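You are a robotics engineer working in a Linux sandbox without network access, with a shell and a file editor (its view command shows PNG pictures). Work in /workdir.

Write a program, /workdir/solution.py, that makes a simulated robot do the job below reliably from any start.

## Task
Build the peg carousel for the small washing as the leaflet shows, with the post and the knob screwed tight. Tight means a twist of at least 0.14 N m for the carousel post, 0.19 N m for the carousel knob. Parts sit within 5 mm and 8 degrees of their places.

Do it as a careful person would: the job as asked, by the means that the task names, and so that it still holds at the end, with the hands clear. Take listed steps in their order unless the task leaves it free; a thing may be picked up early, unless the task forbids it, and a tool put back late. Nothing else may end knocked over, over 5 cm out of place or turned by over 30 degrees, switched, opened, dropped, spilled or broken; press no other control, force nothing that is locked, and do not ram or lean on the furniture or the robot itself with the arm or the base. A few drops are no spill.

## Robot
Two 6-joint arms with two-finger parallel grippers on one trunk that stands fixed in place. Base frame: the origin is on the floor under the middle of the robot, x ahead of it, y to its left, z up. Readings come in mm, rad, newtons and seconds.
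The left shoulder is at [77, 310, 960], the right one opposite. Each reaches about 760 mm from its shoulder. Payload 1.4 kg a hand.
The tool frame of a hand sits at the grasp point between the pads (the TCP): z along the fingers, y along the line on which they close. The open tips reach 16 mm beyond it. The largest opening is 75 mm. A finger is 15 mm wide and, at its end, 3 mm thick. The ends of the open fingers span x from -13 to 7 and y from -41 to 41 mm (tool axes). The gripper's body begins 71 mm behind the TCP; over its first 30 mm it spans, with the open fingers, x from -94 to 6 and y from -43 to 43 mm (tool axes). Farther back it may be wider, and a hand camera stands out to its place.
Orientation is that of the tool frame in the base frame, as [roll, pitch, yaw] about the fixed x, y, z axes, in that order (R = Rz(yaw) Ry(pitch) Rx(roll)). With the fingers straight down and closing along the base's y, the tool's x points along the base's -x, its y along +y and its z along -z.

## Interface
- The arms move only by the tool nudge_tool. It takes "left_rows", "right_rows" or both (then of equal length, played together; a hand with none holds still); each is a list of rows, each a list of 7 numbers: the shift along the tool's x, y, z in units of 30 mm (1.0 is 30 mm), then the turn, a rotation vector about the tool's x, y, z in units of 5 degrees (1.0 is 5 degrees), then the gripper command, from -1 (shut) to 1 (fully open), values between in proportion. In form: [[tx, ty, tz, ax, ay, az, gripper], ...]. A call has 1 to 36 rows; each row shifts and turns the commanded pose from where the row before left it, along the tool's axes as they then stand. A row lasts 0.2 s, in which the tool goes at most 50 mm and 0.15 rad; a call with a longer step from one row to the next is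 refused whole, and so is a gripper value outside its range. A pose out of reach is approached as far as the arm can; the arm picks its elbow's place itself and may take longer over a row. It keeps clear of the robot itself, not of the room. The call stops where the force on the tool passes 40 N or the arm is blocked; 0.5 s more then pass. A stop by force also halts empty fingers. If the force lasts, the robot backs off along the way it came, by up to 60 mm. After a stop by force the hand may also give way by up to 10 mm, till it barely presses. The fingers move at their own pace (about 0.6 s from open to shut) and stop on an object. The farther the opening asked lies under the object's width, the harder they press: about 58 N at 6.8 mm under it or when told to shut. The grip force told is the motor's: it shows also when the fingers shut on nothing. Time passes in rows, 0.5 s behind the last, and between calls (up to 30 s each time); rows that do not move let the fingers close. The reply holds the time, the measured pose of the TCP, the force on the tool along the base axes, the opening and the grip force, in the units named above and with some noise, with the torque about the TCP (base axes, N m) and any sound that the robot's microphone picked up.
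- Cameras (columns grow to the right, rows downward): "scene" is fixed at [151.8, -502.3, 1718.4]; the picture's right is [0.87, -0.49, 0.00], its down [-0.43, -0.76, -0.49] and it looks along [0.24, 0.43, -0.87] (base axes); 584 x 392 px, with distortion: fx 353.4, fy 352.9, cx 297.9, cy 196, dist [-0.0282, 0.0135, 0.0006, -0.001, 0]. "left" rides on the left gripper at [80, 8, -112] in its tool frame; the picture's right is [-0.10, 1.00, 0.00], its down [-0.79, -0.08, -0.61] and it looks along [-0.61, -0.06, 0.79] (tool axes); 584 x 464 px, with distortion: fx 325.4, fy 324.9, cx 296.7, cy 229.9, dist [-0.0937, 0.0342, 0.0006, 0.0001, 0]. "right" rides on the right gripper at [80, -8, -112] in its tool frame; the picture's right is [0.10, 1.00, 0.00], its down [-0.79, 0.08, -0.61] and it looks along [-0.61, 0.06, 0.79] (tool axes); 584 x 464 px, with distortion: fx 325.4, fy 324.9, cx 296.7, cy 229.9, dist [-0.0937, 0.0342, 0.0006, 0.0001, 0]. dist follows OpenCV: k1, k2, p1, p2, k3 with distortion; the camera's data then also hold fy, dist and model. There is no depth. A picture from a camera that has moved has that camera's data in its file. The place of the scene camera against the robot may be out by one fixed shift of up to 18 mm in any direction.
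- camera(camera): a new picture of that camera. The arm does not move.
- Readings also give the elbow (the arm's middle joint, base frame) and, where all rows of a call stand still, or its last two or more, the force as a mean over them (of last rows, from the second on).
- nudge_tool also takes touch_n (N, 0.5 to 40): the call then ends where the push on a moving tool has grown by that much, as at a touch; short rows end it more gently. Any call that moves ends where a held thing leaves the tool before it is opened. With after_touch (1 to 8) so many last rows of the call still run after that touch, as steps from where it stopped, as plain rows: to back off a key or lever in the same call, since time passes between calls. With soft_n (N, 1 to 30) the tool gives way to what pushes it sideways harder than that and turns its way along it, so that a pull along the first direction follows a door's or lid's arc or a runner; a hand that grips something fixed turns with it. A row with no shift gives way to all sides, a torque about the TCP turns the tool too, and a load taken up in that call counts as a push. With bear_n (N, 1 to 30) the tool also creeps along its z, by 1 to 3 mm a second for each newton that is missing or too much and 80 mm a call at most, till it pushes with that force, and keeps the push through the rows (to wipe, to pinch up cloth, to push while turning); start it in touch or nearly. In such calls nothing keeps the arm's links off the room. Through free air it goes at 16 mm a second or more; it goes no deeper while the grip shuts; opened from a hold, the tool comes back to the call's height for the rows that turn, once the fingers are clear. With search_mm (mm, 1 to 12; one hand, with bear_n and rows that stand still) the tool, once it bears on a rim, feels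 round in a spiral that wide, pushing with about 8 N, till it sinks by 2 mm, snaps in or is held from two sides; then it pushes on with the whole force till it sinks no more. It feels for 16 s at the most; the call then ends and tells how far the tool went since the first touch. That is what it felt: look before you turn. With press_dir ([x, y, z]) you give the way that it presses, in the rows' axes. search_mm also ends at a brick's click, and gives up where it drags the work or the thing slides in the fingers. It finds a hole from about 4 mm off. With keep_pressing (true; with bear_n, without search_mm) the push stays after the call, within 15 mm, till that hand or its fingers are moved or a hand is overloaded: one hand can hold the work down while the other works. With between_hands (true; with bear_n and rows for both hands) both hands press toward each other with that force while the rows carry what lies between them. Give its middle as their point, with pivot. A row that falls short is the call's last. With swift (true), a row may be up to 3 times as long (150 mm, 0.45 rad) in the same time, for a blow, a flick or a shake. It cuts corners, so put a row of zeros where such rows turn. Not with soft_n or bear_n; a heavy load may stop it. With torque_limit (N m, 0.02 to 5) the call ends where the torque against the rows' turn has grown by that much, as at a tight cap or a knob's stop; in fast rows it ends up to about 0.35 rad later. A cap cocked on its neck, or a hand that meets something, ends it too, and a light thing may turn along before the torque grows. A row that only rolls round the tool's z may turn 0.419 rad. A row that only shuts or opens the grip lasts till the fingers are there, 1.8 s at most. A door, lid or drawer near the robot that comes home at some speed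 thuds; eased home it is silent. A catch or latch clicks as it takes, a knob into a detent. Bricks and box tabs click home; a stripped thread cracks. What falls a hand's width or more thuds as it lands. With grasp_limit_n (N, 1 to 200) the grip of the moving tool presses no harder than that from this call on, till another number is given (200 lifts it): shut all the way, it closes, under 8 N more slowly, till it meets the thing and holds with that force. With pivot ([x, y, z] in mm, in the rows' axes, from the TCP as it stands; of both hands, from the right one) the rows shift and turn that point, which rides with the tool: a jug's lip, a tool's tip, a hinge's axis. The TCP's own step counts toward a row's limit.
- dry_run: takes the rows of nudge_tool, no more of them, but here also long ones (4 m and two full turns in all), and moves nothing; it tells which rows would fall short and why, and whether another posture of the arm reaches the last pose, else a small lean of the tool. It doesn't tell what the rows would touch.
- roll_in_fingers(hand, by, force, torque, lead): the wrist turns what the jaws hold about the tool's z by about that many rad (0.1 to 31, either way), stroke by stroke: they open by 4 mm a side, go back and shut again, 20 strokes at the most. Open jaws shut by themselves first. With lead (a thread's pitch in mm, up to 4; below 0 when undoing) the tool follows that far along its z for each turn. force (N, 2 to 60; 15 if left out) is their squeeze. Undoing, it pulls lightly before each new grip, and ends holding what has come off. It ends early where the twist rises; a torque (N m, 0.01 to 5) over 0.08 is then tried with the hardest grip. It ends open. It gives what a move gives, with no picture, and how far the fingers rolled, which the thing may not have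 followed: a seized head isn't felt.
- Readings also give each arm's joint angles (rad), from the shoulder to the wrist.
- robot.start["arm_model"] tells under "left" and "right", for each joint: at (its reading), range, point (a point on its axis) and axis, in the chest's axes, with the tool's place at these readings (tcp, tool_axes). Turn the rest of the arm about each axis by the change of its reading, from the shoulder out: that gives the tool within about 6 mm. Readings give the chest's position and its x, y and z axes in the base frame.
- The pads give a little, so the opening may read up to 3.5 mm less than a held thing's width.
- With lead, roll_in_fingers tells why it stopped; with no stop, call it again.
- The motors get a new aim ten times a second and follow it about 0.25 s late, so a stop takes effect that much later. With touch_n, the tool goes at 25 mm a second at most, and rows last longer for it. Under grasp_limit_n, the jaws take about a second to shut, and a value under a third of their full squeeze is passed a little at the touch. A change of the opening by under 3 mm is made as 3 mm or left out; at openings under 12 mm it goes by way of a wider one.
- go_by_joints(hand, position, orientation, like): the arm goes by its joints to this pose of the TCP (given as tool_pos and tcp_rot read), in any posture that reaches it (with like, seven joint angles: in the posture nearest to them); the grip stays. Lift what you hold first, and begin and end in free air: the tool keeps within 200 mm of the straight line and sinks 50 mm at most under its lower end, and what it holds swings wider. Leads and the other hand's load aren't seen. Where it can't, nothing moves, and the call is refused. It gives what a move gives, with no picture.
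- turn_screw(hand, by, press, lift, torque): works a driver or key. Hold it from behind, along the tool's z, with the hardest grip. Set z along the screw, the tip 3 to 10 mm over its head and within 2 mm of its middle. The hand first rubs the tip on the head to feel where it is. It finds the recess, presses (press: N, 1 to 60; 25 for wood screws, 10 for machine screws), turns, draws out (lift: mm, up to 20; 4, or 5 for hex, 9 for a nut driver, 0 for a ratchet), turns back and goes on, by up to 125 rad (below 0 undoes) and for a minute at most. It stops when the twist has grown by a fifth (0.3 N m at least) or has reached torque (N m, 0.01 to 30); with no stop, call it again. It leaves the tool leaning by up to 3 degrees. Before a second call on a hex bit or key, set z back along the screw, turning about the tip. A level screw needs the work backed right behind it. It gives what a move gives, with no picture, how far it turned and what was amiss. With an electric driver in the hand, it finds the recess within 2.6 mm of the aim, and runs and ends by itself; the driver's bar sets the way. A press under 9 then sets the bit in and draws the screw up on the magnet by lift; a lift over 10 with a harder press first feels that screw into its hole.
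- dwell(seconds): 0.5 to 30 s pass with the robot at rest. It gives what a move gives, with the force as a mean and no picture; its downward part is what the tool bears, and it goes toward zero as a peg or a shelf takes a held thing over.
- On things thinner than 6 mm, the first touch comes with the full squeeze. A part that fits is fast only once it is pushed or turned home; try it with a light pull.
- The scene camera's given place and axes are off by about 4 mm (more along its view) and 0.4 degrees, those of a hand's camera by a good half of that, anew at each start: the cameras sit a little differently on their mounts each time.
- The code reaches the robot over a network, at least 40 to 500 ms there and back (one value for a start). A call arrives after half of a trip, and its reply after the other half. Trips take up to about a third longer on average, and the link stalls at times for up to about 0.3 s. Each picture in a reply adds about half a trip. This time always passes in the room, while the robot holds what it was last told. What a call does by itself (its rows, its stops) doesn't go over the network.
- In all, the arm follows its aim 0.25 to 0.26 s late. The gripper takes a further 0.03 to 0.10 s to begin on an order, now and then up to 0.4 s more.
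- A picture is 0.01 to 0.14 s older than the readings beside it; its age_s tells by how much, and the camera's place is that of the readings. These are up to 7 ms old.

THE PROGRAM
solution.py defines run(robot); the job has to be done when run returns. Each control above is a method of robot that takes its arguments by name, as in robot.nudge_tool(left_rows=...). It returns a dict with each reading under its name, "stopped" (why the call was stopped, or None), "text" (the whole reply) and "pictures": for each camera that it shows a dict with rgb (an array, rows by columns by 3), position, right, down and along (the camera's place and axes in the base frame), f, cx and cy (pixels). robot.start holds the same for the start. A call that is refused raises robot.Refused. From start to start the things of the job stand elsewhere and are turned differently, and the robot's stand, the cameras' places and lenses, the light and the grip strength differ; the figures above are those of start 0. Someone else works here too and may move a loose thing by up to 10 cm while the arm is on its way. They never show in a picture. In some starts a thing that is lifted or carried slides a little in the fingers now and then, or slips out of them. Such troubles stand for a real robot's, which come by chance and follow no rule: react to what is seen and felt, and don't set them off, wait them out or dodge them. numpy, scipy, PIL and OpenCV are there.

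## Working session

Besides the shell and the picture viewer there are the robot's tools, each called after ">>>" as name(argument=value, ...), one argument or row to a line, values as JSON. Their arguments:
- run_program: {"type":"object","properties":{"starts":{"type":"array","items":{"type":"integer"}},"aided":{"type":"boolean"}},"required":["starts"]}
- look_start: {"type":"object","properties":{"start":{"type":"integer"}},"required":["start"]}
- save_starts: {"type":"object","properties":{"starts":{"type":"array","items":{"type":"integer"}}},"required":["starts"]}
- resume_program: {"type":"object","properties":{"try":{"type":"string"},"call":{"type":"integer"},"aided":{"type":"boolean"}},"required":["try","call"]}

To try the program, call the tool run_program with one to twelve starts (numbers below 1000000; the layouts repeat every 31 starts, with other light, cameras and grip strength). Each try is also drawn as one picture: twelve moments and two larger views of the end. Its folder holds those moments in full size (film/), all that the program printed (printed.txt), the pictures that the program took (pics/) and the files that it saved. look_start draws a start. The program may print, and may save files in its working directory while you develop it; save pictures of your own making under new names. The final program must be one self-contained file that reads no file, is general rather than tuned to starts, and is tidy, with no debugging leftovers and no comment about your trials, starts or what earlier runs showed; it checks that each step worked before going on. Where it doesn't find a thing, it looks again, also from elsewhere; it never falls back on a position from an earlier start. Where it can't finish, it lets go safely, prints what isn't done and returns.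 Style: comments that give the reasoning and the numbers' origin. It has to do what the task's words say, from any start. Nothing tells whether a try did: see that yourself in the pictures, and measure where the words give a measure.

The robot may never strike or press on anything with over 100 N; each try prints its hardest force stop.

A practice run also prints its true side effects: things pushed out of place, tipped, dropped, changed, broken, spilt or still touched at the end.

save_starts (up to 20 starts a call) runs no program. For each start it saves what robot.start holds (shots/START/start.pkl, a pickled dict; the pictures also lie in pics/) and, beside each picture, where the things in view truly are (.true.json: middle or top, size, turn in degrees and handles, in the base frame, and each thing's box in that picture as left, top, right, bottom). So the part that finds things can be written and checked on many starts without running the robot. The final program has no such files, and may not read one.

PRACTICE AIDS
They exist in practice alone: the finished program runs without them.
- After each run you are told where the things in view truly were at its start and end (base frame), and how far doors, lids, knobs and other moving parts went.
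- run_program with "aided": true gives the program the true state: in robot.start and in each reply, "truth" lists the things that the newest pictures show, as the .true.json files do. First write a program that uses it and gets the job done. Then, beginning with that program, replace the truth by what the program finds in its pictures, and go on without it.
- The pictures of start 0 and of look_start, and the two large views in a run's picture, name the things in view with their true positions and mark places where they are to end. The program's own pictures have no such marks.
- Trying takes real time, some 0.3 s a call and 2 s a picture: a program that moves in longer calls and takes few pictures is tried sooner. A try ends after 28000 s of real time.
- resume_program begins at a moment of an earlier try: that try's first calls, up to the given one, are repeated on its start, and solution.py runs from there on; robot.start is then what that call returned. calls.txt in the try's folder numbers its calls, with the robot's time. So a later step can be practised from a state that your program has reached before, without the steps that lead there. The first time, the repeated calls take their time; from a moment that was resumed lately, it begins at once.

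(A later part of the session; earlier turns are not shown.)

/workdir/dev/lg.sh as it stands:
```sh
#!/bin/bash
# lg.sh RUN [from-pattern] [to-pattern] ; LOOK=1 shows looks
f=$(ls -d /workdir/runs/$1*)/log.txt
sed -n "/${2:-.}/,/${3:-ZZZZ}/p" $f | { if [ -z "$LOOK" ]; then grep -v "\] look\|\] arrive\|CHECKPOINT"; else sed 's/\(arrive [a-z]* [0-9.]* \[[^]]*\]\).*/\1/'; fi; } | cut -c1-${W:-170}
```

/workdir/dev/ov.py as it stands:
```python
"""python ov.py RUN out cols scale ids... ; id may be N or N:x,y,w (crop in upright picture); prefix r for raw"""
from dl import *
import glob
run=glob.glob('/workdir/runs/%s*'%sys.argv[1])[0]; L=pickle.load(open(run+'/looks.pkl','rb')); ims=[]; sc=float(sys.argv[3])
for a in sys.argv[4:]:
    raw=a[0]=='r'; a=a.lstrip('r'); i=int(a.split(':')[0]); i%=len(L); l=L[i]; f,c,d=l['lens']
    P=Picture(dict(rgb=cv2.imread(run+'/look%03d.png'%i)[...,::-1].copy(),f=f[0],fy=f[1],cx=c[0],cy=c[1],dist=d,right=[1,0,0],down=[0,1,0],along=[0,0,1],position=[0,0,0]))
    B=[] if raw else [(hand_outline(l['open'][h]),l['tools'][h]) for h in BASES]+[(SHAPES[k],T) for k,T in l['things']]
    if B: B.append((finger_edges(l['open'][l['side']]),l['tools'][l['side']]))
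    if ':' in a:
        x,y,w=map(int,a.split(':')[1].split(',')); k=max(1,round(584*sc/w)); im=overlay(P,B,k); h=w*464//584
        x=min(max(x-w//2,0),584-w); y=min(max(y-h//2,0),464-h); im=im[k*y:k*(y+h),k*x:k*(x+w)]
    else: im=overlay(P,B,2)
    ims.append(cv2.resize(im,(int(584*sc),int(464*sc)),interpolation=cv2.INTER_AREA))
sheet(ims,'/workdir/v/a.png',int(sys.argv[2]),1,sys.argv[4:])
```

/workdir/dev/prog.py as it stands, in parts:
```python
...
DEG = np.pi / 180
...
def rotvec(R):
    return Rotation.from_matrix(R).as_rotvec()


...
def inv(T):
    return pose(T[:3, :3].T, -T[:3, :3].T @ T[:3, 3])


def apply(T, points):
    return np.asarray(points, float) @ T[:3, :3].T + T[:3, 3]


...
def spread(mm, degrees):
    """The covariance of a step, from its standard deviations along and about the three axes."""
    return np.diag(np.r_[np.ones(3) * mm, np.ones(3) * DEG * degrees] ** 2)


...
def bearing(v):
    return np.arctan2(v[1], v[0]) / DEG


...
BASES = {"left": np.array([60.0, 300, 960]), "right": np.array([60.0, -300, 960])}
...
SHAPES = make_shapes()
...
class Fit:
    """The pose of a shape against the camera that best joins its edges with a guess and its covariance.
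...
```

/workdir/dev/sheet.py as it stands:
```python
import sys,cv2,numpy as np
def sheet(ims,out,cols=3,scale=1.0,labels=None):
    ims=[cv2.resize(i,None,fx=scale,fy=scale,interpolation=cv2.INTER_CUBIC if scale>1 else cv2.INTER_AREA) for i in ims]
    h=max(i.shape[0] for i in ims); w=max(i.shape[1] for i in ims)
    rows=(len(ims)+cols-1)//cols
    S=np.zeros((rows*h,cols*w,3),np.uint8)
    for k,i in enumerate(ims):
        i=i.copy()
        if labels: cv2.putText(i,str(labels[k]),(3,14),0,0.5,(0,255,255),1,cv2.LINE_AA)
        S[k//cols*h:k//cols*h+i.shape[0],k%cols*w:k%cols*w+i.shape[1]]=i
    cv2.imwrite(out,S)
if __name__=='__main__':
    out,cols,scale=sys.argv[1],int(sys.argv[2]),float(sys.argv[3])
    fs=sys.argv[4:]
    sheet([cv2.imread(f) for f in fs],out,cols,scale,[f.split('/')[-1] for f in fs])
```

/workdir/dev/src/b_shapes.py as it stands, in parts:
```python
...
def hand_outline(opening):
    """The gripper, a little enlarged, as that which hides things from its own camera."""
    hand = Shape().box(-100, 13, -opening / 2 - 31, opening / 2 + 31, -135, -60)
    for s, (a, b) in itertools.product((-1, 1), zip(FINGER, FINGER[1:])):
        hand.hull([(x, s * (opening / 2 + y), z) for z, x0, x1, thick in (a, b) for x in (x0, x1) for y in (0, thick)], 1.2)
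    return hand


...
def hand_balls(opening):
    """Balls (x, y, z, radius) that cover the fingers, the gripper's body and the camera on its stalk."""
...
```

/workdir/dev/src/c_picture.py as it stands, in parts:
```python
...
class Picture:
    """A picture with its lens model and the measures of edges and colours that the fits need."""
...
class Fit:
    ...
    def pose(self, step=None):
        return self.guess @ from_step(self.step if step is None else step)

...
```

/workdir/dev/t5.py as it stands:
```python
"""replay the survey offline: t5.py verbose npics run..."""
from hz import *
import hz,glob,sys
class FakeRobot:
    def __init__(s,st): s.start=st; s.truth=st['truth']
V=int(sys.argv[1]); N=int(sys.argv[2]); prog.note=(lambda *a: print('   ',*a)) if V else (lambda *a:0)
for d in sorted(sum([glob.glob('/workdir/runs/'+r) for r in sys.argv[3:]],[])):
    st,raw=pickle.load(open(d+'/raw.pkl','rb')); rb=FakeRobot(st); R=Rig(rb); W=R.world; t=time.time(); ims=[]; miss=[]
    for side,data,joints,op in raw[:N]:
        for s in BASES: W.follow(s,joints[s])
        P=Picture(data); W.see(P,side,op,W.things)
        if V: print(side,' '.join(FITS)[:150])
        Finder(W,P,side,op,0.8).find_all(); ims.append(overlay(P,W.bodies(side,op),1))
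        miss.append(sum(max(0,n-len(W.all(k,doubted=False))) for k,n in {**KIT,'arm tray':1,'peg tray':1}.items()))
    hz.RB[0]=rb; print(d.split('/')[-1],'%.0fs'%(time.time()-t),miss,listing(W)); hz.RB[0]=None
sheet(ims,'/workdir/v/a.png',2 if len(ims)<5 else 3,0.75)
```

```bash
cd /workdir/dev; LOOK=1 W=200 ./lg.sh 028_start0 | head -70; cat dl.py
```

```text
[3 2s] look 0 left fing 0.84/1.3
[3 2s] find dish [149  93] 0.39/1.0/0
[3 2s] find arm [136  46] 0.65/1.0/0 0.84/1.0/0 0.66/1.0/10 0.82/1.0/10 0.63/1.0/90 0.73/1.0/90 0.65/1.0/90 0.66/1.0/90
[3 2s] find arm [141  64] 0.59/1.0/0 0.77/1.0/0 0.57/1.0/10 0.65/1.0/10 0.62/1.0/90 0.69/1.0/90 0.68/1.0/90 0.66/1.0/90
[3 2s] find arm [148  90] 0.41/1.0/0 0.74/1.0/0 0.61/1.0/10 0.60/1.0/10 0.59/1.0/90 0.80/1.0/90 0.70/1.0/90 0.47/1.0/90
[3 2s] find arm [148  80] 0.63/1.0/0 0.78/1.0/0 0.61/1.0/10 0.64/1.0/10 0.63/1.0/90 0.70/1.0/90 0.71/1.0/90 0.49/1.0/90
[3 2s] find arm [143  78] 0.64/1.0/0 0.78/1.0/0 0.61/1.0/10 0.64/1.0/10 0.64/1.0/90 0.70/1.0/90 0.71/1.0/90 0.67/1.0/90
[3 2s] find arm [128  64] 0.49/1.0/0 0.52/1.0/0 0.51/1.0/10 0.65/1.0/10 0.51/1.0/90 0.60/1.0/90 0.53/1.0/90 0.58/1.0/90
[3 2s] find arm [160  79] 0.58/1.0/0 0.58/1.0/0 0.55/1.0/10 0.54/1.0/10 0.62/1.0/90 0.51/1.0/90 0.64/1.0/90 0.45/1.0/90
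[3 2s] find arm [168  95] 0.47/1.0/0 0.47/1.0/0 0.47/1.0/10 0.38/1.0/10 0.53/1.0/90 0.59/1.0/90 0.65/1.0/90
[3 2s] find arm [160  64] 0.54/1.0/0 0.48/1.0/0 0.53/1.0/10 0.47/1.0/10 0.57/1.0/90 0.53/1.0/90 0.61/1.0/90 0.52/1.0/90
[3 2s] find arm [167  87] 0.32/1.0/0 0.35/1.0/10
[3 2s] find knob [155 116] 0.75/1.0/0
[3 2s] find hub [56 89] 0.15/1.0/0
[3 2s] find hub [142 125] 0.21/1.0/0
[3 2s] find hub [73 94] 0.16/1.0/0
[3 2s] find disc [143 128] 0.28/1.0/0
[3 2s] find disc [74 94] 0.11/1.0/0
[3 2s] find disc [64 84] 0.21/1.0/0
[3 2s] find foot [67 89] 0.60/1.0/0
[3 2s] missing ['dish', 'arm', 'peg', 'hub', 'disc', 'foot', 'post', 'arm tray', 'peg tray']
[6 15s] look 1 right fing 0.96/3.7 knob 0.54(c0.5)/11.4
[6 15s] find dish [132  94] 0.65/1.0/0
[6 15s] find dish [128  90] 0.65/1.0/0
[6 15s] find arm [139  86] 0.00/1.0/0 0.41/1.0/0 0.00/1.0/10 0.32/1.0/10 0.00/1.0/90 0.00/1.0/90 0.00/1.0/90 0.42/1.0/90
[6 15s] find arm [128  90] 0.38/1.0/0 0.30/0.9/0 0.33/1.0/10 0.35/1.0/10 0.34/1.0/90 0.34/1.0/90 0.35/1.0/90 0.00/1.0/90
[6 15s] find arm [128  96] 0.39/1.0/0 0.39/1.0/0 0.35/1.0/10 0.38/1.0/10 0.37/1.0/90 0.38/1.0/90 0.39/1.0/90 0.32/1.0/90
[6 15s] find arm [143  96] 0.37/1.0/0 0.37/1.0/0 0.36/1.0/10 0.29/1.0/10 0.36/1.0/90 0.35/1.0/90 0.33/1.0/90 0.31/1.0/90
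[6 15s] find arm [138  96] 0.39/1.0/0 0.37/1.0/0 0.36/1.0/10 0.37/1.0/10 0.35/1.0/90 0.39/1.0/90 0.38/1.0/90 0.35/1.0/90
[6 15s] find arm [119  85] 0.43/1.0/0 0.21/1.0/0 0.44/1.0/10 0.23/1.0/10 0.48/1.0/90 0.32/1.0/90 0.40/1.0/90 0.45/1.0/90
[6 15s] find peg [124  77] 0.85/1.0/0 0.58/1.0/85 0.67/1.0/84
[6 15s] find peg [136  64] 0.82/1.0/0 0.51/1.0/85 0.48/1.0/84
[6 15s] find peg [161  69] 0.78/1.0/0 0.50/1.0/85 0.48/1.0/84
[6 15s] find peg [168  48] 0.64/1.0/0 0.39/1.0/85 0.34/1.0/84
[6 15s] find peg [157  81] 0.75/1.0/0 0.52/1.0/85 0.58/1.0/84
[6 15s] find peg [168  53] 0.62/1.0/0 0.40/1.0/85 0.34/1.0/84
[6 15s] find hub [96 34] 0.82/1.0/0
[6 15s] find disc [101  67] 0.77/1.0/0
[6 15s] find foot [234  96] 0.62/1.0/0
[6 15s] find foot [65 91] 0.26/0.8/0
[6 15s] missing ['dish', 'arm', 'peg', 'foot', 'post', 'arm tray', 'peg tray']
[8 23s] look 2 left fing 0.76/0.1 arm 0.70/16.7 knob 0.19/1.5 knob 0.74/11.0 knob 0.74/11.0
[8 23s] find arm [138  52] 0.64/1.0/0 0.83/1.0/0 0.62/1.0/10 0.71/1.0/10 0.55/1.0/90 0.67/1.0/90 0.65/1.0/90 0.62/1.0/90
[8 23s] find arm [139  36] 0.64/1.0/0 0.85/1.0/0 0.58/1.0/10 0.67/1.0/10 0.60/1.0/90 0.66/1.0/90 0.62/1.0/90 0.63/1.0/90
[8 23s] find foot [37 86] 0.32/1.0/0
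[8 23s] find foot [79 89] 0.25/0.9/0
[8 23s] find foot [16 14] 0.74/0.5/0
[8 23s] missing ['dish', 'arm', 'peg', 'foot', 'post', 'arm tray', 'peg tray']
[10 29s] look 3 right fing 0.95/0.0 disc 0.80/6.0 peg 0.53/1.0 peg 0.79/1.8 peg 0.56/2.0 peg 0.66/0.7
[10 29s] find dish [139  66] 0.85/1.0/0
[10 29s] find foot [254  79] 0.85/1.0/0
[10 29s] missing ['arm', 'peg', 'post', 'arm tray', 'peg tray']
[12 33s] look 4 left fing 0.76/0.0 dish 0.20/42.1 dish 0.52/58.4 foot 0.13(c0.4)/9.2 foot 0.16(c0.2)/35.2 arm 0.74/11.0 arm 0.58/1.9 arm 0.71/1.1 peg 0.18(c0.0)/8.8 peg 0.58(c0.5)/41.9 peg 0.25(c0.0)/
[12 33s] find dish [32 77] 0.47/0.8/0
[12 33s] find arm [249  15] 0.58/1.0/0 0.80/1.0/0 0.56/1.0/10 0.68/1.0/10 0.61/1.0/90 0.63/0.9/90 0.57/1.0/90 0.58/1.0/90
[12 33s] find arm [241  36] 0.55/1.0/0 0.76/1.0/0 0.53/1.0/10 0.66/1.0/10 0.57/1.0/90 0.57/1.0/90 0.60/1.0/90 0.64/1.0/90
[12 33s] find arm [256  36] 0.50/1.0/0 0.54/1.0/0 0.53/1.0/10 0.49/1.0/10 0.52/1.0/90 0.50/1.0/90 0.51/1.0/90 0.50/1.0/90
[12 33s] find arm [32 66] 0.20/1.0/0 0.28/1.0/0 0.00/1.0/10 0.30/1.0/10 0.00/1.0/90 0.00/1.0/90 0.00/1.0/90 0.28/1.0/90
[12 33s] find arm [32 88] 0.28/1.0/0 0.37/0.9/0 0.31/1.0/10 0.34/1.0/10 0.28/1.0/90 0.33/1.0/90 0.33/1.0/90 0.29/1.0/90
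[12 33s] find arm [32 83] 0.33/1.0/0 0.35/1.0/0 0.30/1.0/10 0.33/1.0/10 0.31/1.0/90 0.33/1.0/90 0.00/1.0/90 0.31/1.0/90
[12 33s] find arm [224  41] 0.41/1.0/0 0.50/1.0/0 0.44/1.0/10 0.50/1.0/10 0.49/1.0/90 0.52/1.0/90 0.50/1.0/90 0.53/1.0/90
[12 33s] find arm [28 63] 0.00/1.0/0 0.00/1.0/10 0.22/1.0/10 0.00/1.0/90 0.00/1.0/90 0.21/0.9/90 0.28/1.0/90
[12 33s] find arm [20 63] 0.26/1.0/90 0.00/1.0/90 0.28/1.0/90 0.22/1.0/90
[12 33s] find peg [10 57] 0.74/1.0/0 0.37/1.0/85 0.30/0.9/84
[12 33s] find foot [129  56] 0.83/1.0/0
[12 33s] tray arm tray [454.29 410.41] -82.52 4 6 0.47
[12 33s] look 5 left fing 0.75/0.0 foot 0.83/0.1 dish 0.22(c0.6)/19.8 arm 0.83/0.5 arm t 0.47/8.8 arm t 0.42/11.7 arm 0.73/0.1 arm 0.74/0.1 arm 0.62/0.1 peg 0.40(c0.0)/17.3
[12 33s] missing ['dish', 'arm', 'peg', 'post', 'peg tray']
[15 45s] look 6 right fing 0.88/0.0 dish 0.79/9.5 foot 0.16(c0.5)/5.2 foot 0.17(c0.4)/8.9 disc 0.82/1.3 arm t 0.24/19.3 arm t 0.51/46.5 arm 0.40(c0.2)/4.5 arm 0.87/45.0 arm 0.87/45.0 arm 0.38(c0.0)/3.
[15 45s] find arm [271  90] 0.62/1.0/0 0.89/1.0/0 0.57/1.0/10 0.71/0.9/10 0.62/1.0/90 0.67/0.9/90 0.70/1.0/90 0.59/1.0/90
"""dev helpers: truth -> things, overlays"""
import pickle, json, time, sys
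import numpy as np, cv2
import prog
from prog import *
from sheet import sheet
np.set_printoptions(precision=2,suppress=True,linewidth=170)
KIND={'carousel foot':'foot','drip dish':'dish','carousel hub':'hub','carousel arm':'arm','hanging peg':'peg','clamp disc':'disc','carousel knob':'knob','carousel post':'post'}
def truth_poses(things):
    out=[]
    for t in things:
        k=KIND.get(t['name'])
        if k: out.append((k,at(t['centre'][0],t['centre'][1],t['foot_top_z'][0],t['yaw']),t))
    return out
def seed(world,things,sig=0.5):
    P=truth_poses(things); flat=lambda mm,d:spread([mm,mm,0.05],[0.03,0.03,d])
    for k,T,t in P:
        if k in ('knob','post'): continue
        if t['tilt']>45:
            T=at(*t['centre'],t['yaw'])@turn(x=90)@at(z=-17); world.add(k,T,spread(2,5))
        else: world.add(k,T,flat(sig,0.7))
    hub=world.one('hub').T; tray=world.add('peg tray',hub@at(-68,99),flat(1,0.7))
    post=world.add('post',tray.T@POST_HOLDER,spread([1.5,1.5,.1],[1,1,.01]))
    arms=[a for a in world.all('arm') if tilt_of(a.T)<5]; far=max(arms,key=lambda a:a.T[0,3])
    world.add('knob',far.T@at(-1.6,49.4),flat(2,.01))
    world.add('arm tray',far.T@inv(ARM_RESTS[-1]),flat(1.5,1))
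def overlay(pic,bodies,k=2,hands=2,flip=True):
    im=cv2.resize(pic.rgb[...,::-1],None,fx=k,fy=k,interpolation=cv2.INTER_CUBIC)
    for i,(s,T) in enumerate(bodies):
        if not len(s.points) and not len(s.cones): continue
        p,_=seen_edges(pic,s,T,bodies[:i]+bodies[i+1:] if len(s.corners) else [])
        if len(p):
            for u in (pic.pixels(apply(T,p))+.5)*k-.5: cv2.circle(im,(int(u[0]*16),int(u[1]*16)),10,(0,0,255),-1,cv2.LINE_AA,4)
    return im[::-1,::-1].copy() if flip else im
def read_pose(r,side): return pose(Rotation.from_euler('xyz',r[side+'_tcp_rot']).as_matrix(),r[side+'_tool_pos'])
def shot(s): return pickle.load(open(f'/workdir/shots/{s}/start.pkl','rb'))
def shot_truth(s): return json.load(open(f'/workdir/shots/{s}/pics/000_scene.true.json'))['things']
```

```bash
cd /workdir/dev; python3 t5.py 0 6 028_start0
```

```text
028_start0 33s [17, 11, 9, 7, 8, 4] arm:58 knob peg:15 peg:15 peg?:20 peg:13 hub:19 disc:15 arm:14 arm:14 dish:12 arm:16 arm tray arm:16 arm:15 peg:15 foot:13
```

View /workdir/v/a.png

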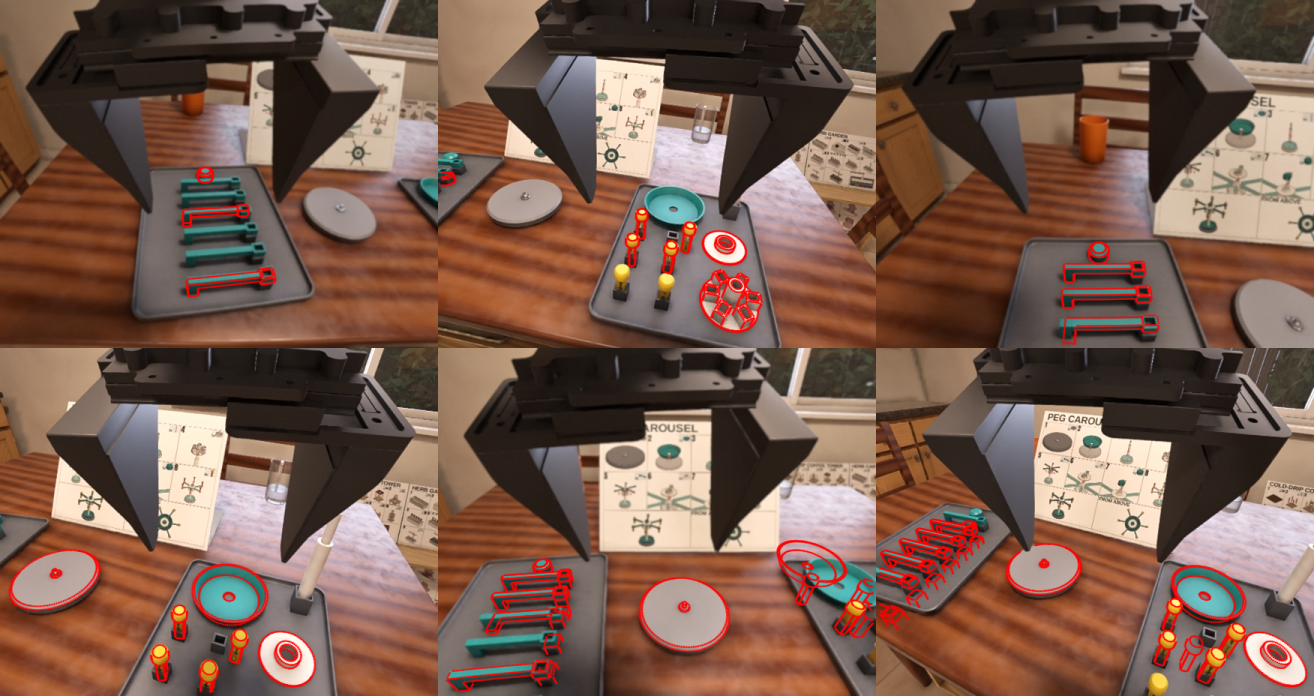

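```bash
cd /workdir/dev; ./lg.sh 028_start1 SURVEY | grep -v "\] find" | head -60 | cut -c1-200; echo; ./lg.sh 028_start9 SURVEY | grep -v "\] find" | head -50 | cut -c1-180
```

```text
[14 39s] SURVEY arm:3 arm(10):3 arm:3 arm:42 arm(92):6 knob foot:2 dish:5 peg:5 peg:5 peg:4 peg:4 hub:5 disc:6 peg tray post:7 arm:5 arm tray peg:5 peg:5 leaflet
[14 39s] foot [477.56 141.37] [339.87  69.06] 335.51 400.74 88
[14 39s] plan 9.84 left foot grasp 0 spin 0
[29 76s] ===== dish
[29 76s] plan 22.84 right dish grasp 10 spin 0
[39 101s] in hand [-0.49  1.66  0.81  0.07  0.35  0.62]
[44 111s] aligned [-0.29 -0.24  7.03]
[46 113s] lowered to -1.5 [ 0.33 -0.41 -0.1 ] [-1.0, -1.8, 3.8]
[49 117s] after True [-0.28  0.33  0.27  0.03  0.05  0.  ]
[49 117s] ===== post
[49 117s] plan 35.51 right post grasp 20 spin 0
[58 138s] in hand [-1.28  3.75 -1.13  1.86  0.54 -0.04]
[72 177s] aligned [0.49 0.07 5.22]
[74 180s] lowered to -1.5 [-0.74 -0.03 -0.2 ] [3.4, 3.4, 2.9]
[74 180s] start thread 52
[75 185s] TEXT ['stopped in row 13 (right hand): the torque grew by the amount asked; the commanded pose is now the measured one'] | stopped
[78 188s] after True [-0.08 -0.39  0.34  0.24 -0.14 -0.  ]
[78 188s] ===== screw post
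[78 188s] strokes left 0 50.81 -129.19
[78 188s] TROUBLE there is no clear way for the hand
[78 188s] strokes left 0 50.81 -129.19
[78 188s] TROUBLE there is no clear way for the hand
[78 188s] strokes left 0 50.81 -129.19
[78 188s] TROUBLE there is no clear way for the hand
[78 188s] strokes left 0 50.81 -129.19
[78 188s] TROUBLE there is no clear way for the hand
[78 188s] strokes left 0 50.81 -129.19
[78 188s] TROUBLE there is no clear way for the hand
[78 188s] strokes left 0 50.81 -129.19
[78 188s] TROUBLE there is no clear way for the hand
[78 188s] Traceback (most recent call last):
  File "/workdir/dev/hz.py", line 115, in full
    try: M.build(); say('DONE %.0fs real'%(time.time()-t0))
         ~~~~~~~^^
  File "/workdir/dev/prog.py", line 2102, in build
    self.attempt(self.screw, kind)
    ~~~~~~~~~~~~^^^^^^^^^^^^^^^^^^
  File "/workdir/dev/prog.py", line 2085, in attempt
    return step(*arguments)
  File "/workdir/dev/prog.py", line 2010, in screw
    self.park(hand.other)
    ~~~~~~~~~^^^^^^^^^^^^
  File "/workdir/dev/prog.py", line 1566, in park
    hand.travel(T, None if hand.held else 75)
    ~~~~~~~~~~~^^^^^^^^^^^^^^^^^^^^^^^^^^^^^^
  File "/workdir/dev/prog.py", line 1403, in travel
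    raise NoWay("there is no clear way for the hand")
prog.NoWay: there is no clear way for the hand

[78 188s] FAIL ~~~~~~~~~~~^^^^^^^^^^^^^^^^^^^^^^^^^^^^^^ | File "/workdir/dev/prog.py", line 1403, in travel | raise NoWay("there is no clear way for the hand") | prog.No
[78 188s] arm:5 arm(10):6 arm:6 arm:5 arm(92):8 knob foot:1 dish:0 peg:2 peg:2 peg:1 peg:2 hub:3 disc:3 peg tray post arm:7 arm tray peg:2 peg:2 leaflet

[40 112s] SURVEY arm:4 arm:7 arm:5 arm:6 arm:4 knob foot:8 arm tray dish:15 peg:13 peg:12 peg:11 peg:13 peg:11 disc:16 peg tray post peg:12 hub:15 arm:3 leaflet
[40 112s] foot [454.75 279.58] [308.1  167.29] 280.53 312.84 103
[40 112s] plan 6.95 left foot grasp 0 spin 0
[54 145s] ===== dish
[54 145s] plan 12.45 left dish grasp 0 spin 0
[63 156s] in hand [1.12 1.29 0.01 0.28 1.11 1.14]
[72 171s] aligned [0.41 0.76 7.19]
[74 172s] lowered to -1.5 [-0.33  0.87  0.33] [-0.8, -0.4, 0.2]
[77 175s] after True [-0.22  0.67  0.1  -0.04 -0.05  0.  ]
[77 175s] ===== post
[77 175s] plan 41.7 right post grasp 30 spin 0
[87 190s] in hand [-1.35  5.28 -0.6   2.08  0.52  1.54]
[104 218s] aligned [-0.56  0.27  4.96]
[106 219s] lowered to -1.5 [-0.26  0.26  4.59] [-1.2, -3.1, 1.0]
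[127 247s] aligned [1.58 2.56 5.27]
[129 249s] lowered to -1.5 [1.2  2.25 5.05] [0.5, 0.5, 9.7]
[150 277s] aligned [-1.    0.64  5.63]
[152 278s] lowered to -1.5 [-1.77  1.9  12.33] [0.0, -0.3, 14.4]
[160 290s] TEXT ['stops so far: 1', 'stopped in row 3 (right hand): the arm was blocked (hand on the other arm); the commanded pose is now the measured one'] | stopped
[160 290s] TROUBLE the hand met something
[161 292s] TEXT ['stops so far: 1'] 
[162 292s] TROUBLE the post sits so in the fingers that it can't be brought in
[164 294s] TEXT ['stops so far: 1'] 
[165 301s] TEXT ['stops so far: 1'] 
[167 302s] TEXT ['the right wrist leant on something, up to 21 N', 'stops so far: 2', 'stopped in row 3 (right hand): the arm was blocked (hand on something outside); the
[167 302s] Traceback (most recent call last):
  File "/workdir/dev/prog.py", line 2085, in attempt
    return step(*arguments)
  File "/workdir/dev/prog.py", line 1924, in mount
    thing, target = hand.held, self.best_target(hand)
                               ~~~~~~~~~~~~~~~~^^^^^^
  File "/workdir/dev/prog.py", line 1919, in best_target
    raise NoWay(f"the {thing.kind} sits so in the fingers that it can't be brought in")
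prog.NoWay: the post sits so in the fingers that it can't be brought in

During handling of the above exception, another exception occurred:

Traceback (most recent call last):
  File "/workdir/dev/hz.py", line 115, in full
    try: M.build(); say('DONE %.0fs real'%(time.time()-t0))
         ~~~~~~~^^
  File "/workdir/dev/prog.py", line 2099, in build
    self.attempt(self.mount, kind)
    ~~~~~~~~~~~~^^^^^^^^^^^^^^^^^^
  File "/workdir/dev/prog.py", line 2091, in attempt
    self.recover(give_back=tries % 2 == 0 or isinstance(trouble, NoWay))
    ~~~~~~~~~~~~^^^^^^^^^^^^^^^^^^^^^^^^^^^^^^^^^^^^^^^^^^^^^^^^^^^^^^^^
  File "/workdir/dev/prog.py", line 2080, in recover
    self.set_down(hand, hand.home)
    ~~~~~~~~~~~~~^^^^^^^^^^^^^^^^^
```

```bash
cd /workdir/dev; LOOK=1 W=230 ./lg.sh 028_start9 "===== post" "sits so" | grep -v "\] find" | head -40; ls /workdir/runs/028_start9/film; grep -n "arrive right" /workdir/runs/028_start9/log.txt | head -8 | cut -c1-260
```

```text
[77 175s] ===== post
[77 175s] plan 41.7 right post grasp 30 spin 0
[80 182s] look 31 right post 0.68/4.0 peg t 0.39/0.7
[82 186s] arrive right 1.26 [18. 19. 89. 40.  5.  6.]
[83 186s] look 32 right post 0.68/1.8 peg t 0.32/0.3
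[87 190s] look 33 right post* 0.79/6.6
[87 190s] in hand [-1.35  5.28 -0.6   2.08  0.52  1.54]
[89 195s] look 34 right post* 0.57/0.3 dish 0.71/8.0 arm 0.72/2.8 arm t 0.54/0.4 arm 0.87/0.3 arm 0.78/0.0 arm 0.73/0.0 arm 0.73/0.1
[91 200s] look 35 left fing 0.93/0.0 dish 0.81/1.3 peg t 0.76/0.4 foot 0.83(c0.2)/0.2 post* 0.76/4.5 disc 0.65/0.0 peg 0.85/0.0 peg 0.73/0.0 peg 0.83/0.0
[93 203s] look 36 left fing 0.96/0.0 dish 0.82/1.6 foot 0.84(c0.4)/0.1 peg t 0.76/0.8 hub 0.70/0.4 post* 0.84/0.8 peg 0.80/0.1 peg 0.74/0.0 disc 0.66/0.1
[96 208s] arrive right 3.00 [61. 45. 45. 58. -1. -3.]
[97 208s] look 37 left fing 0.96/0.0 dish 0.83/0.4 foot 0.83(c0.4)/0.1 peg t 0.77/0.2 hub 0.69/0.2 post* 0.92/0.8 peg 0.80/0.0 peg 0.77/0.0 peg 0.71/0.0
[100 214s] arrive right 1.80 [61. 45. 45. 58. -1. -3.]
[101 214s] look 38 left fing 0.96/0.0 dish 0.83/0.3 foot 0.82(c0.3)/0.1 peg t 0.76/0.2 hub 0.69/0.2 post* 0.91/0.4 peg 0.81/0.0 peg 0.80/0.1 disc 0.72/0.1
[103 218s] arrive right 0.66 [61. 45. 46. 57. -1. -3.]
[104 218s] look 39 left fing 0.96/0.0 dish 0.82/0.3 foot 0.82(c0.2)/0.1 peg t 0.76/0.2 hub 0.71/0.2 post* 0.91/0.7 peg 0.84/0.0 peg 0.82/0.1 disc 0.74/0.1
[104 218s] aligned [-0.56  0.27  4.96]
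[106 219s] look 40 left fing 0.96/0.0 dish 0.83/0.3 foot 0.83(c0.4)/0.1 peg t 0.76/0.2 hub 0.72/0.2 post* 0.90/1.2 peg 0.83/0.0 peg 0.80/0.0 disc 0.72/0.1
[106 219s] lowered to -1.5 [-0.26  0.26  4.59] [-1.2, -3.1, 1.0]
[110 225s] arrive right 2.98 [61. 45. 46. 57. -1. -3.]
[111 225s] look 41 left fing 0.96/0.0 dish 0.84/0.2 foot 0.81(c0.4)/0.0 peg t 0.76/0.3 hub 0.71/0.2 post* 0.89/1.3 peg 0.83/0.0 peg 0.79/0.0 peg 0.64/0.0
[114 231s] arrive right 3.00 [61. 45. 46. 57. -1. -3.]
[115 231s] look 42 left fing 0.96/0.0 dish 0.82/0.3 foot 0.82(c0.4)/0.1 peg t 0.77/0.2 hub 0.70/0.2 post* 0.90/0.4 peg 0.85/0.0 peg 0.81/0.0 disc 0.66/0.1
[118 236s] arrive right 1.85 [61. 45. 46. 57. -1. -3.]
[119 236s] look 43 left fing 0.96/0.0 dish 0.83/0.2 foot 0.83(c0.4)/0.1 peg t 0.76/0.1 hub 0.71/0.2 post* 0.88/1.4 peg 0.85/0.0 peg 0.82/0.0 disc 0.72/0.1
[122 242s] arrive right 4.34 [61. 44. 46. 57. -1. -3.]
[123 242s] look 44 left fing 0.96/0.0 dish 0.82/0.2 foot 0.82(c0.4)/0.1 peg t 0.77/0.2 hub 0.73/0.2 post* 0.91/0.9 peg 0.86/0.0 peg 0.82/0.0 peg 0.68/0.0
[126 247s] arrive right 2.61 [61. 44. 46. 57. -1. -3.]
[127 247s] look 45 left fing 0.96/0.0 dish 0.82/0.2 foot 0.84(c0.4)/0.1 peg t 0.80/0.1 hub 0.74/0.2 post* 0.89/0.4 peg 0.87/0.0 peg 0.83/0.0 peg 0.69/0.0
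[127 247s] aligned [1.58 2.56 5.27]
[129 249s] look 46 left fing 0.96/0.0 dish 0.83/0.4 foot 0.82(c0.3)/0.1 peg t 0.78/0.1 hub 0.75/0.2 post* 0.92/1.4 peg 0.84/0.0 peg 0.83/0.0 peg 0.71/0.0
[129 249s] lowered to -1.5 [1.2  2.25 5.05] [0.5, 0.5, 9.7]
[133 255s] arrive right 1.42 [61. 44. 47. 57. -1. -3.]
[134 255s] look 47 left fing 0.96/0.0 dish 0.82/0.3 foot 0.83(c0.4)/0.1 peg t 0.78/0.1 hub 0.74/0.1 post* 0.91/0.3 peg 0.85/0.0 peg 0.82/0.0 disc 0.73/0.1
[137 260s] arrive right 2.13 [61. 44. 47. 57. -1. -3.]
[138 260s] look 48 left fing 0.96/0.0 dish 0.82/0.2 foot 0.83(c0.4)/0.1 peg t 0.77/0.1 hub 0.73/0.1 post* 0.93/0.7 peg 0.86/0.0 peg 0.84/0.0 disc 0.76/0.1
[141 266s] arrive right 1.94 [61. 44. 47. 57. -1. -3.]
[142 266s] look 49 left fing 0.96/0.0 dish 0.83/0.2 foot 0.84(c0.5)/0.1 peg t 0.77/0.1 hub 0.73/0.1 post* 0.91/0.5 peg 0.85/0.0 peg 0.83/0.0 disc 0.71/0.0
[145 271s] arrive right 1.88 [61. 44. 47. 56. -1. -3.]
[146 271s] look 50 left fing 0.95/0.0 dish 0.83/0.3 foot 0.83(c0.3)/0.1 peg t 0.77/0.0 hub 0.74/0.1 post* 0.89/0.2 peg 0.85/0.0 peg 0.84/0.0 peg 0.74/0.0
00_0s.png
01_24s.png
02_43s.png
03_65s.png
04_91s.png
05_112s.png
06_134s.png
07_162s.png
08_195s.png
09_228s.png
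10_268s.png
11_302s.png
159:[82 186s] arrive right 1.26 [18. 19. 89. 40.  5.  6.] [ 1.  1.  1. -1.  1.  1.] -0.24  0.18 -0.60  0.03  0.28  0.24 |  0.09 -0.15  0.26  0.03 -0.17 -0.00
166:[96 208s] arrive right 3.00 [61. 45. 45. 58. -1. -3.] [ 1. -1.  1. -1.  1.  1.] -0.10  0.05 -0.62 -0.68  0.09  0.13 | -0.13 -0.27  0.88 -0.14  0.10  0.19 |  0.15 -0.10  0.20  0.26 -0.06 -0.14
168:[100 214s] arrive right 1.80 [61. 45. 45. 58. -1. -3.] [ 1. -1.  1. -1.  1.  1.] -0.07  0.23 -0.61  0.66  0.14 -0.05 | -0.02  0.26 -0.02  0.39 -0.03 -0.10 | -0.00 -0.06 -0.01  0.20 -0.21  0.05
170:[103 218s] arrive right 0.66 [61. 45. 46. 57. -1. -3.] [ 1. -1.  1. -1.  1.  1.]  0.09  0.14  0.14 -0.12 -0.17  0.14 | -0.13  0.27 -0.62  0.43  0.07 -0.11
175:[110 225s] arrive right 2.98 [61. 45. 46. 57. -1. -3.] [ 1. -1.  1. -1.  1.  1.] -0.06  0.52 -0.84  0.49  0.28 -0.22 | -0.04 -0.07  0.19  0.19 -0.09  0.00 |  0.24 -0.65  1.38 -0.53 -0.18  0.06
177:[114 231s] arrive right 3.00 [61. 45. 46. 57. -1. -3.] [ 1. -1.  1. -1.  1.  1.] -0.05  0.09 -0.28  0.60  0.24 -0.14 | -0.04 -0.36  0.95 -0.42 -0.25  0.11 |  0.08 -0.03  0.11 -0.23  0.23 -0.37
179:[118 236s] arrive right 1.85 [61. 45. 46. 57. -1. -3.] [ 1. -1.  1. -1.  1.  1.] -0.12  0.13 -0.13 -0.19 -0.01  0.30 |  0.13  0.29 -0.51  0.24  0.25 -0.50 | -0.03 -0.10  0.35 -0.08 -0.07  0.25
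181:[122 242s] arrive right 4.34 [61. 44. 46. 57. -1. -3.] [ 1. -1.  1. -1.  1.  1.]  0.06 -0.40  0.93 -0.65 -0.35  0.22 | -0.06  0.85 -1.23  0.68 -0.59 -0.03 | -0.07  0.68 -1.12  0.49  0.69 -0.35
```

View /workdir/runs/028_start9/film.png

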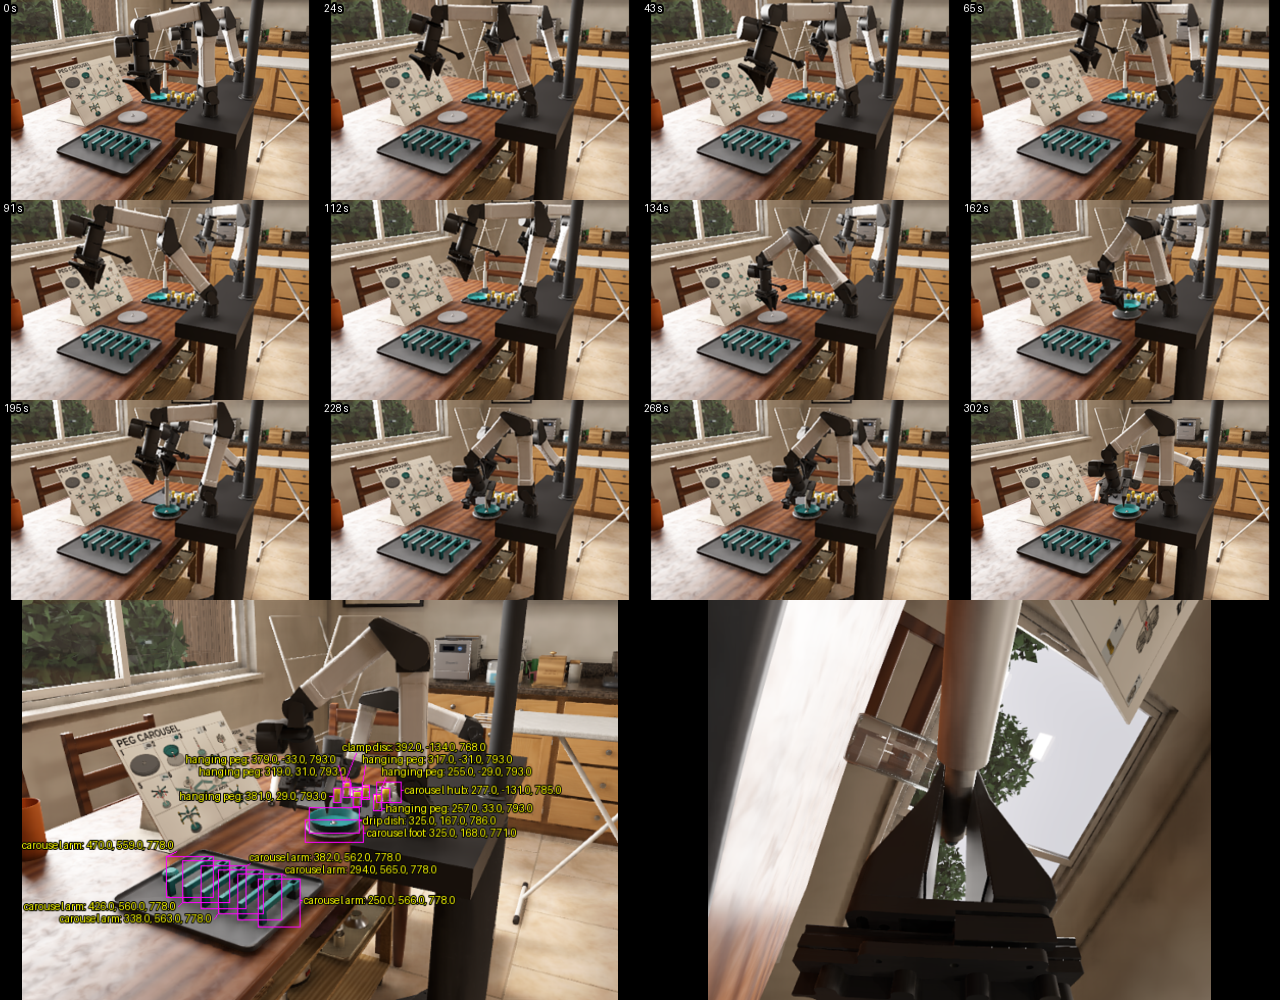

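```bash
cd /workdir/dev; python3 ov.py 028_start9 3 0.7 37 40 46 52 53 33; cat > q.py <<'E'
from dl import *
L=pickle.load(open('/workdir/runs/028_start9/looks.pkl','rb'))
for i in (36,37,40,46,50,52,53):
    l=L[i]; b={h:np.c_[apply(l['tools'][h],hand_balls(round(l['open'][h]))[:,:3]),hand_balls(round(l['open'][h]))[:,3]] for h in BASES}
    d=cdist(b['left'][:,:3],b['right'][:,:3])-b['left'][:,3:]-b['right'][:,3]
    k=np.unravel_index(d.argmin(),d.shape); print(i,d.min().round(1),hand_balls(75)[k[0]],hand_balls(14)[k[1]])
E
python3 q.py; sed -n 95,106p /workdir/runs/028_start9/calls.txt | cut -c1-200
```

```text
36 45.5 [-100.     37.5   -47.      3.92] [-7.  10.5 16.   0. ]
37 38.4 [-100.     37.5   -47.      3.92] [-7.  10.5 16.   0. ]
40 41.5 [-100.     37.5   -47.      3.92] [-7.  7. 16.  0.]
46 40.1 [-100.     37.5   -47.      3.92] [-7.  10.5 16.   0. ]
50 39.4 [-100.     37.5   -47.      3.92] [-7.  10.5 16.   0. ]
52 41.4 [-100.     37.5   -47.      3.92] [-10.25   7.    12.     0.  ]
53 12.0 [-100.     37.5   -47.      3.92] [-7.  7. 16.  0.]
95 206.7 s nudge_tool
96 208.3 s nudge_tool
97 208.4 s camera
98 210.5 s nudge_tool
99 212.1 s nudge_tool
100 213.8 s nudge_tool
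101 213.9 s camera
102 215.9 s nudge_tool
103 217.5 s nudge_tool
104 217.6 s camera
105 219.0 s nudge_tool
106 219.1 s camera
```

View /workdir/v/a.png

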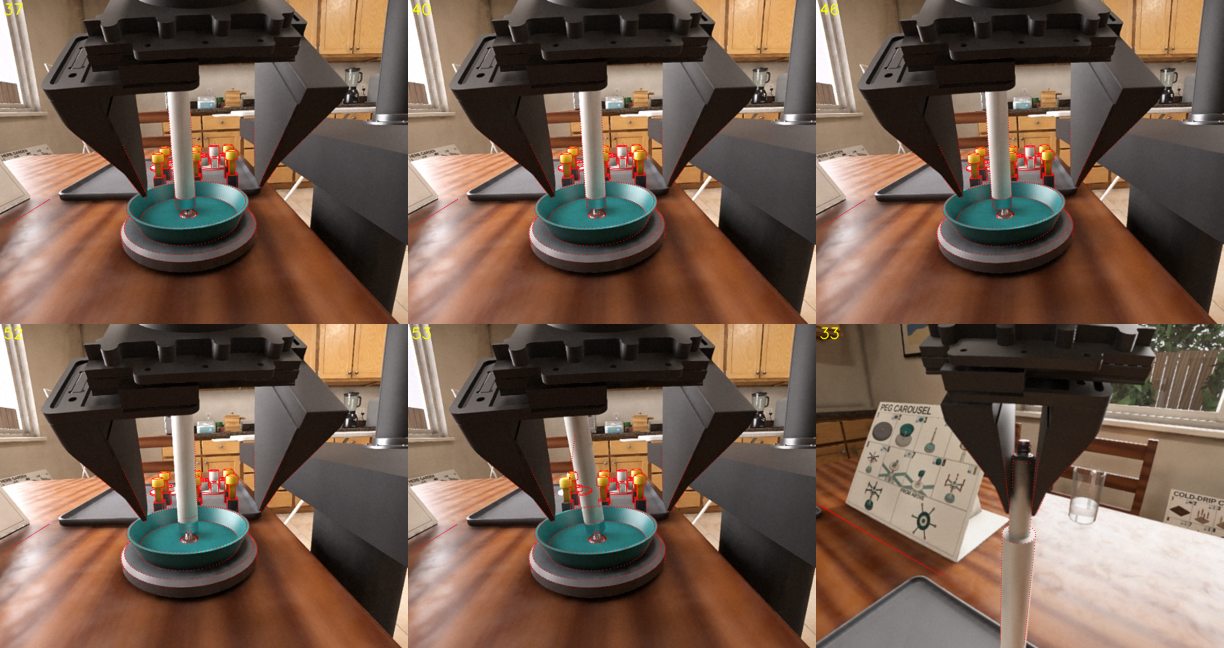

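```bash
cd /workdir/dev; python3 ov.py 028_start9 4 0.55 r37:316,172,100 37:316,172,100 r40:316,172,100 40:316,172,100 r46:316,172,100 46:316,172,100 r53:316,172,100 53:316,172,100; python3 - <<'E'
import cv2
print(cv2.imread('/workdir/v/a.png').shape)
E
sed -n 1,12p ov.py | grep -n "crop"
```

```text
(510, 1284, 3)
1:"""python ov.py RUN out cols scale ids... ; id may be N or N:x,y,w (crop in upright picture); prefix r for raw"""
```

View /workdir/v/a.png

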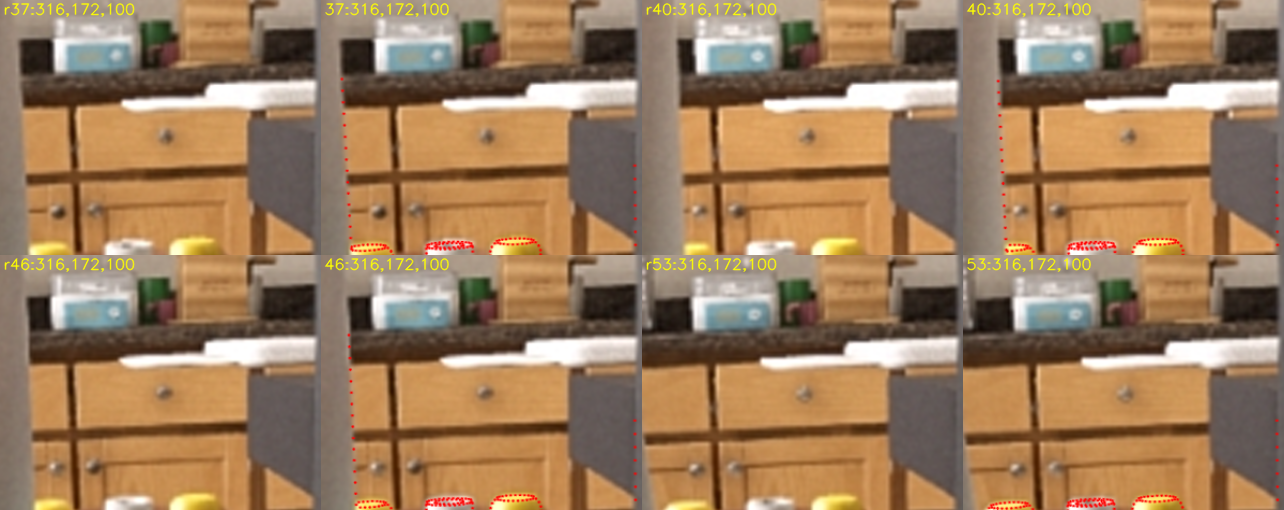

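```bash
cd /workdir/dev; python3 ov.py 028_start9 4 0.55 r37:268,296,80 37:268,296,80 r40:268,296,80 40:268,296,80 r46:268,296,80 46:268,296,80 r53:268,296,80 53:268,296,80
```

```text
(no output)
```

View /workdir/v/a.png

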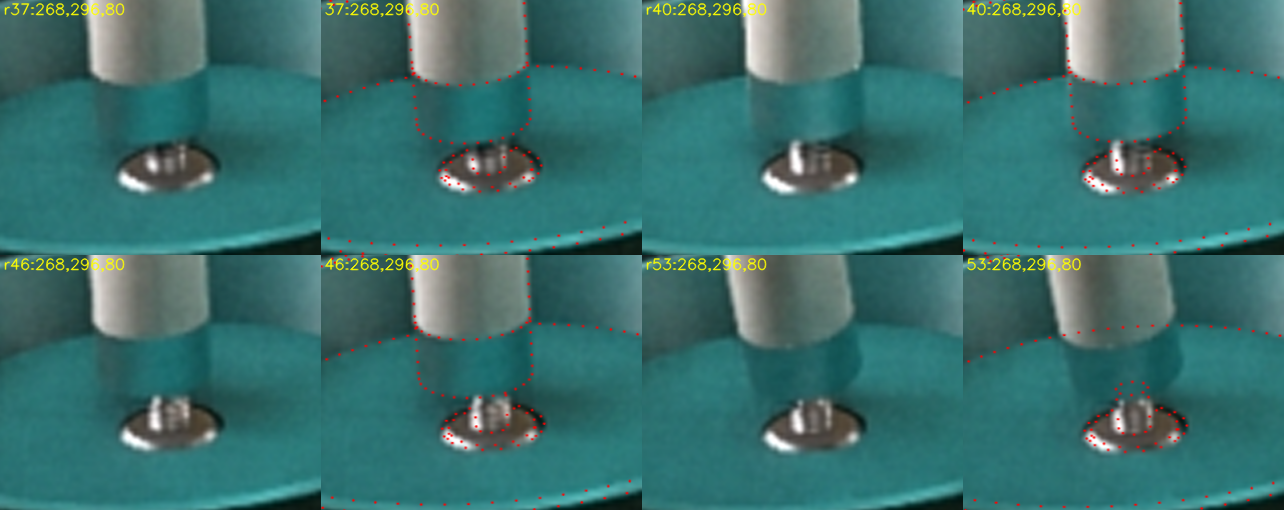

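```bash
cd /workdir/dev; cat > q.py <<'E'
from dl import *
for run,ids in (('028_start9',(35,36,37,38,39,40,43,46)),('028_start1',range(24,34))):
  run='/workdir/runs/'+run
  L=pickle.load(open(run+'/looks.pkl','rb'))
  for i in ids:
    if i>=len(L): break
    l=L[i]; f,c,d=l['lens']
    P=Picture(dict(rgb=cv2.imread(run+'/look%03d.png'%i)[...,::-1].copy(),f=f[0],fy=f[1],cx=c[0],cy=c[1],dist=d,right=[1,0,0],down=[0,1,0],along=[0,0,1],position=[0,0,0]))
    B=[(hand_outline(l['open'][h]),l['tools'][h]) for h in BASES]; D=dict(l['things'])
    F=D['foot']; G=inv(F)
    fit=Fit(P,SHAPES['post'],D['post'],spread([6,6,6],[.3,.3,.01]),B+[(SHAPES['dish'],D['dish'])])
    if fit.count<12: continue
    ray=G[:3,3]-(G@D['post'])[:3,3]
    print(i,l['side'],'cam hd %.0f el %.0f d %.0f'%(bearing(-ray),np.arcsin(ray[2]/np.linalg.norm(ray))/DEG,np.linalg.norm(ray)),'filter',(G@D['post'])[:3,3],'alone',(G@fit.pose())[:3,3],'q%.2f'%fit.quality,'tilt',rotvec((G@D['post'])[:3,:3])[:2]/DEG)
E
python3 q.py
```

```text
35 left cam hd -58 el 30 d 333 filter [ -3.03 -10.21  45.51] alone [-7.51 -4.07 49.97] q0.88 tilt [-2.65  0.23]
36 left cam hd -87 el 20 d 264 filter [-2.41 -9.71 45.23] alone [-2.45 -5.11 58.13] q0.83 tilt [-2.52  0.24]
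37 left cam hd -86 el 23 d 257 filter [ 2.22  2.03 34.97] alone [ 2.08  2.58 35.16] q0.92 tilt [0.3  0.18]
38 left cam hd -87 el 23 d 257 filter [-0.7   1.78 34.99] alone [-0.75  2.14 46.71] q0.84 tilt [0.13 0.33]
39 left cam hd -87 el 23 d 258 filter [-0.21  0.59 34.96] alone [-0.3   1.67 35.47] q0.92 tilt [ 0.12 -0.1 ]
40 left cam hd -87 el 23 d 258 filter [-0.    0.37 34.59] alone [-0.08  1.39 46.72] q0.84 tilt [ 0.37 -0.07]
43 left cam hd -87 el 23 d 255 filter [-1.74  2.07 36.5 ] alone [-1.88  3.57 37.21] q0.89 tilt [0.16 0.4 ]
46 left cam hd -86 el 23 d 257 filter [ 2.44  0.74 35.05] alone [ 2.44  0.62 35.15] q0.92 tilt [ 0.44 -0.47]
24 left cam hd -25 el 35 d 321 filter [-0.12 -7.03 51.89] alone [-0.36 -7.15 51.82] q0.78 tilt [-1.77 -0.45]
25 left cam hd -23 el 38 d 326 filter [-2.16  3.31 34.61] alone [-1.72  2.55 33.92] q0.81 tilt [0.17 0.38]
26 left cam hd -24 el 37 d 328 filter [ 0.46 -0.18 35.22] alone [ 1.   -0.58 34.71] q0.81 tilt [-0.09  0.  ]
27 left cam hd -24 el 38 d 331 filter [-0.65  0.35 29.8 ] alone [-0.25  0.08 29.39] q0.81 tilt [0.05 0.07]
28 right cam hd 44 el 67 d 311 filter [-0.26 -0.3  30.34] alone [-0.69 -0.65 31.3 ] q0.86 tilt [ 0.19 -0.2 ]
```

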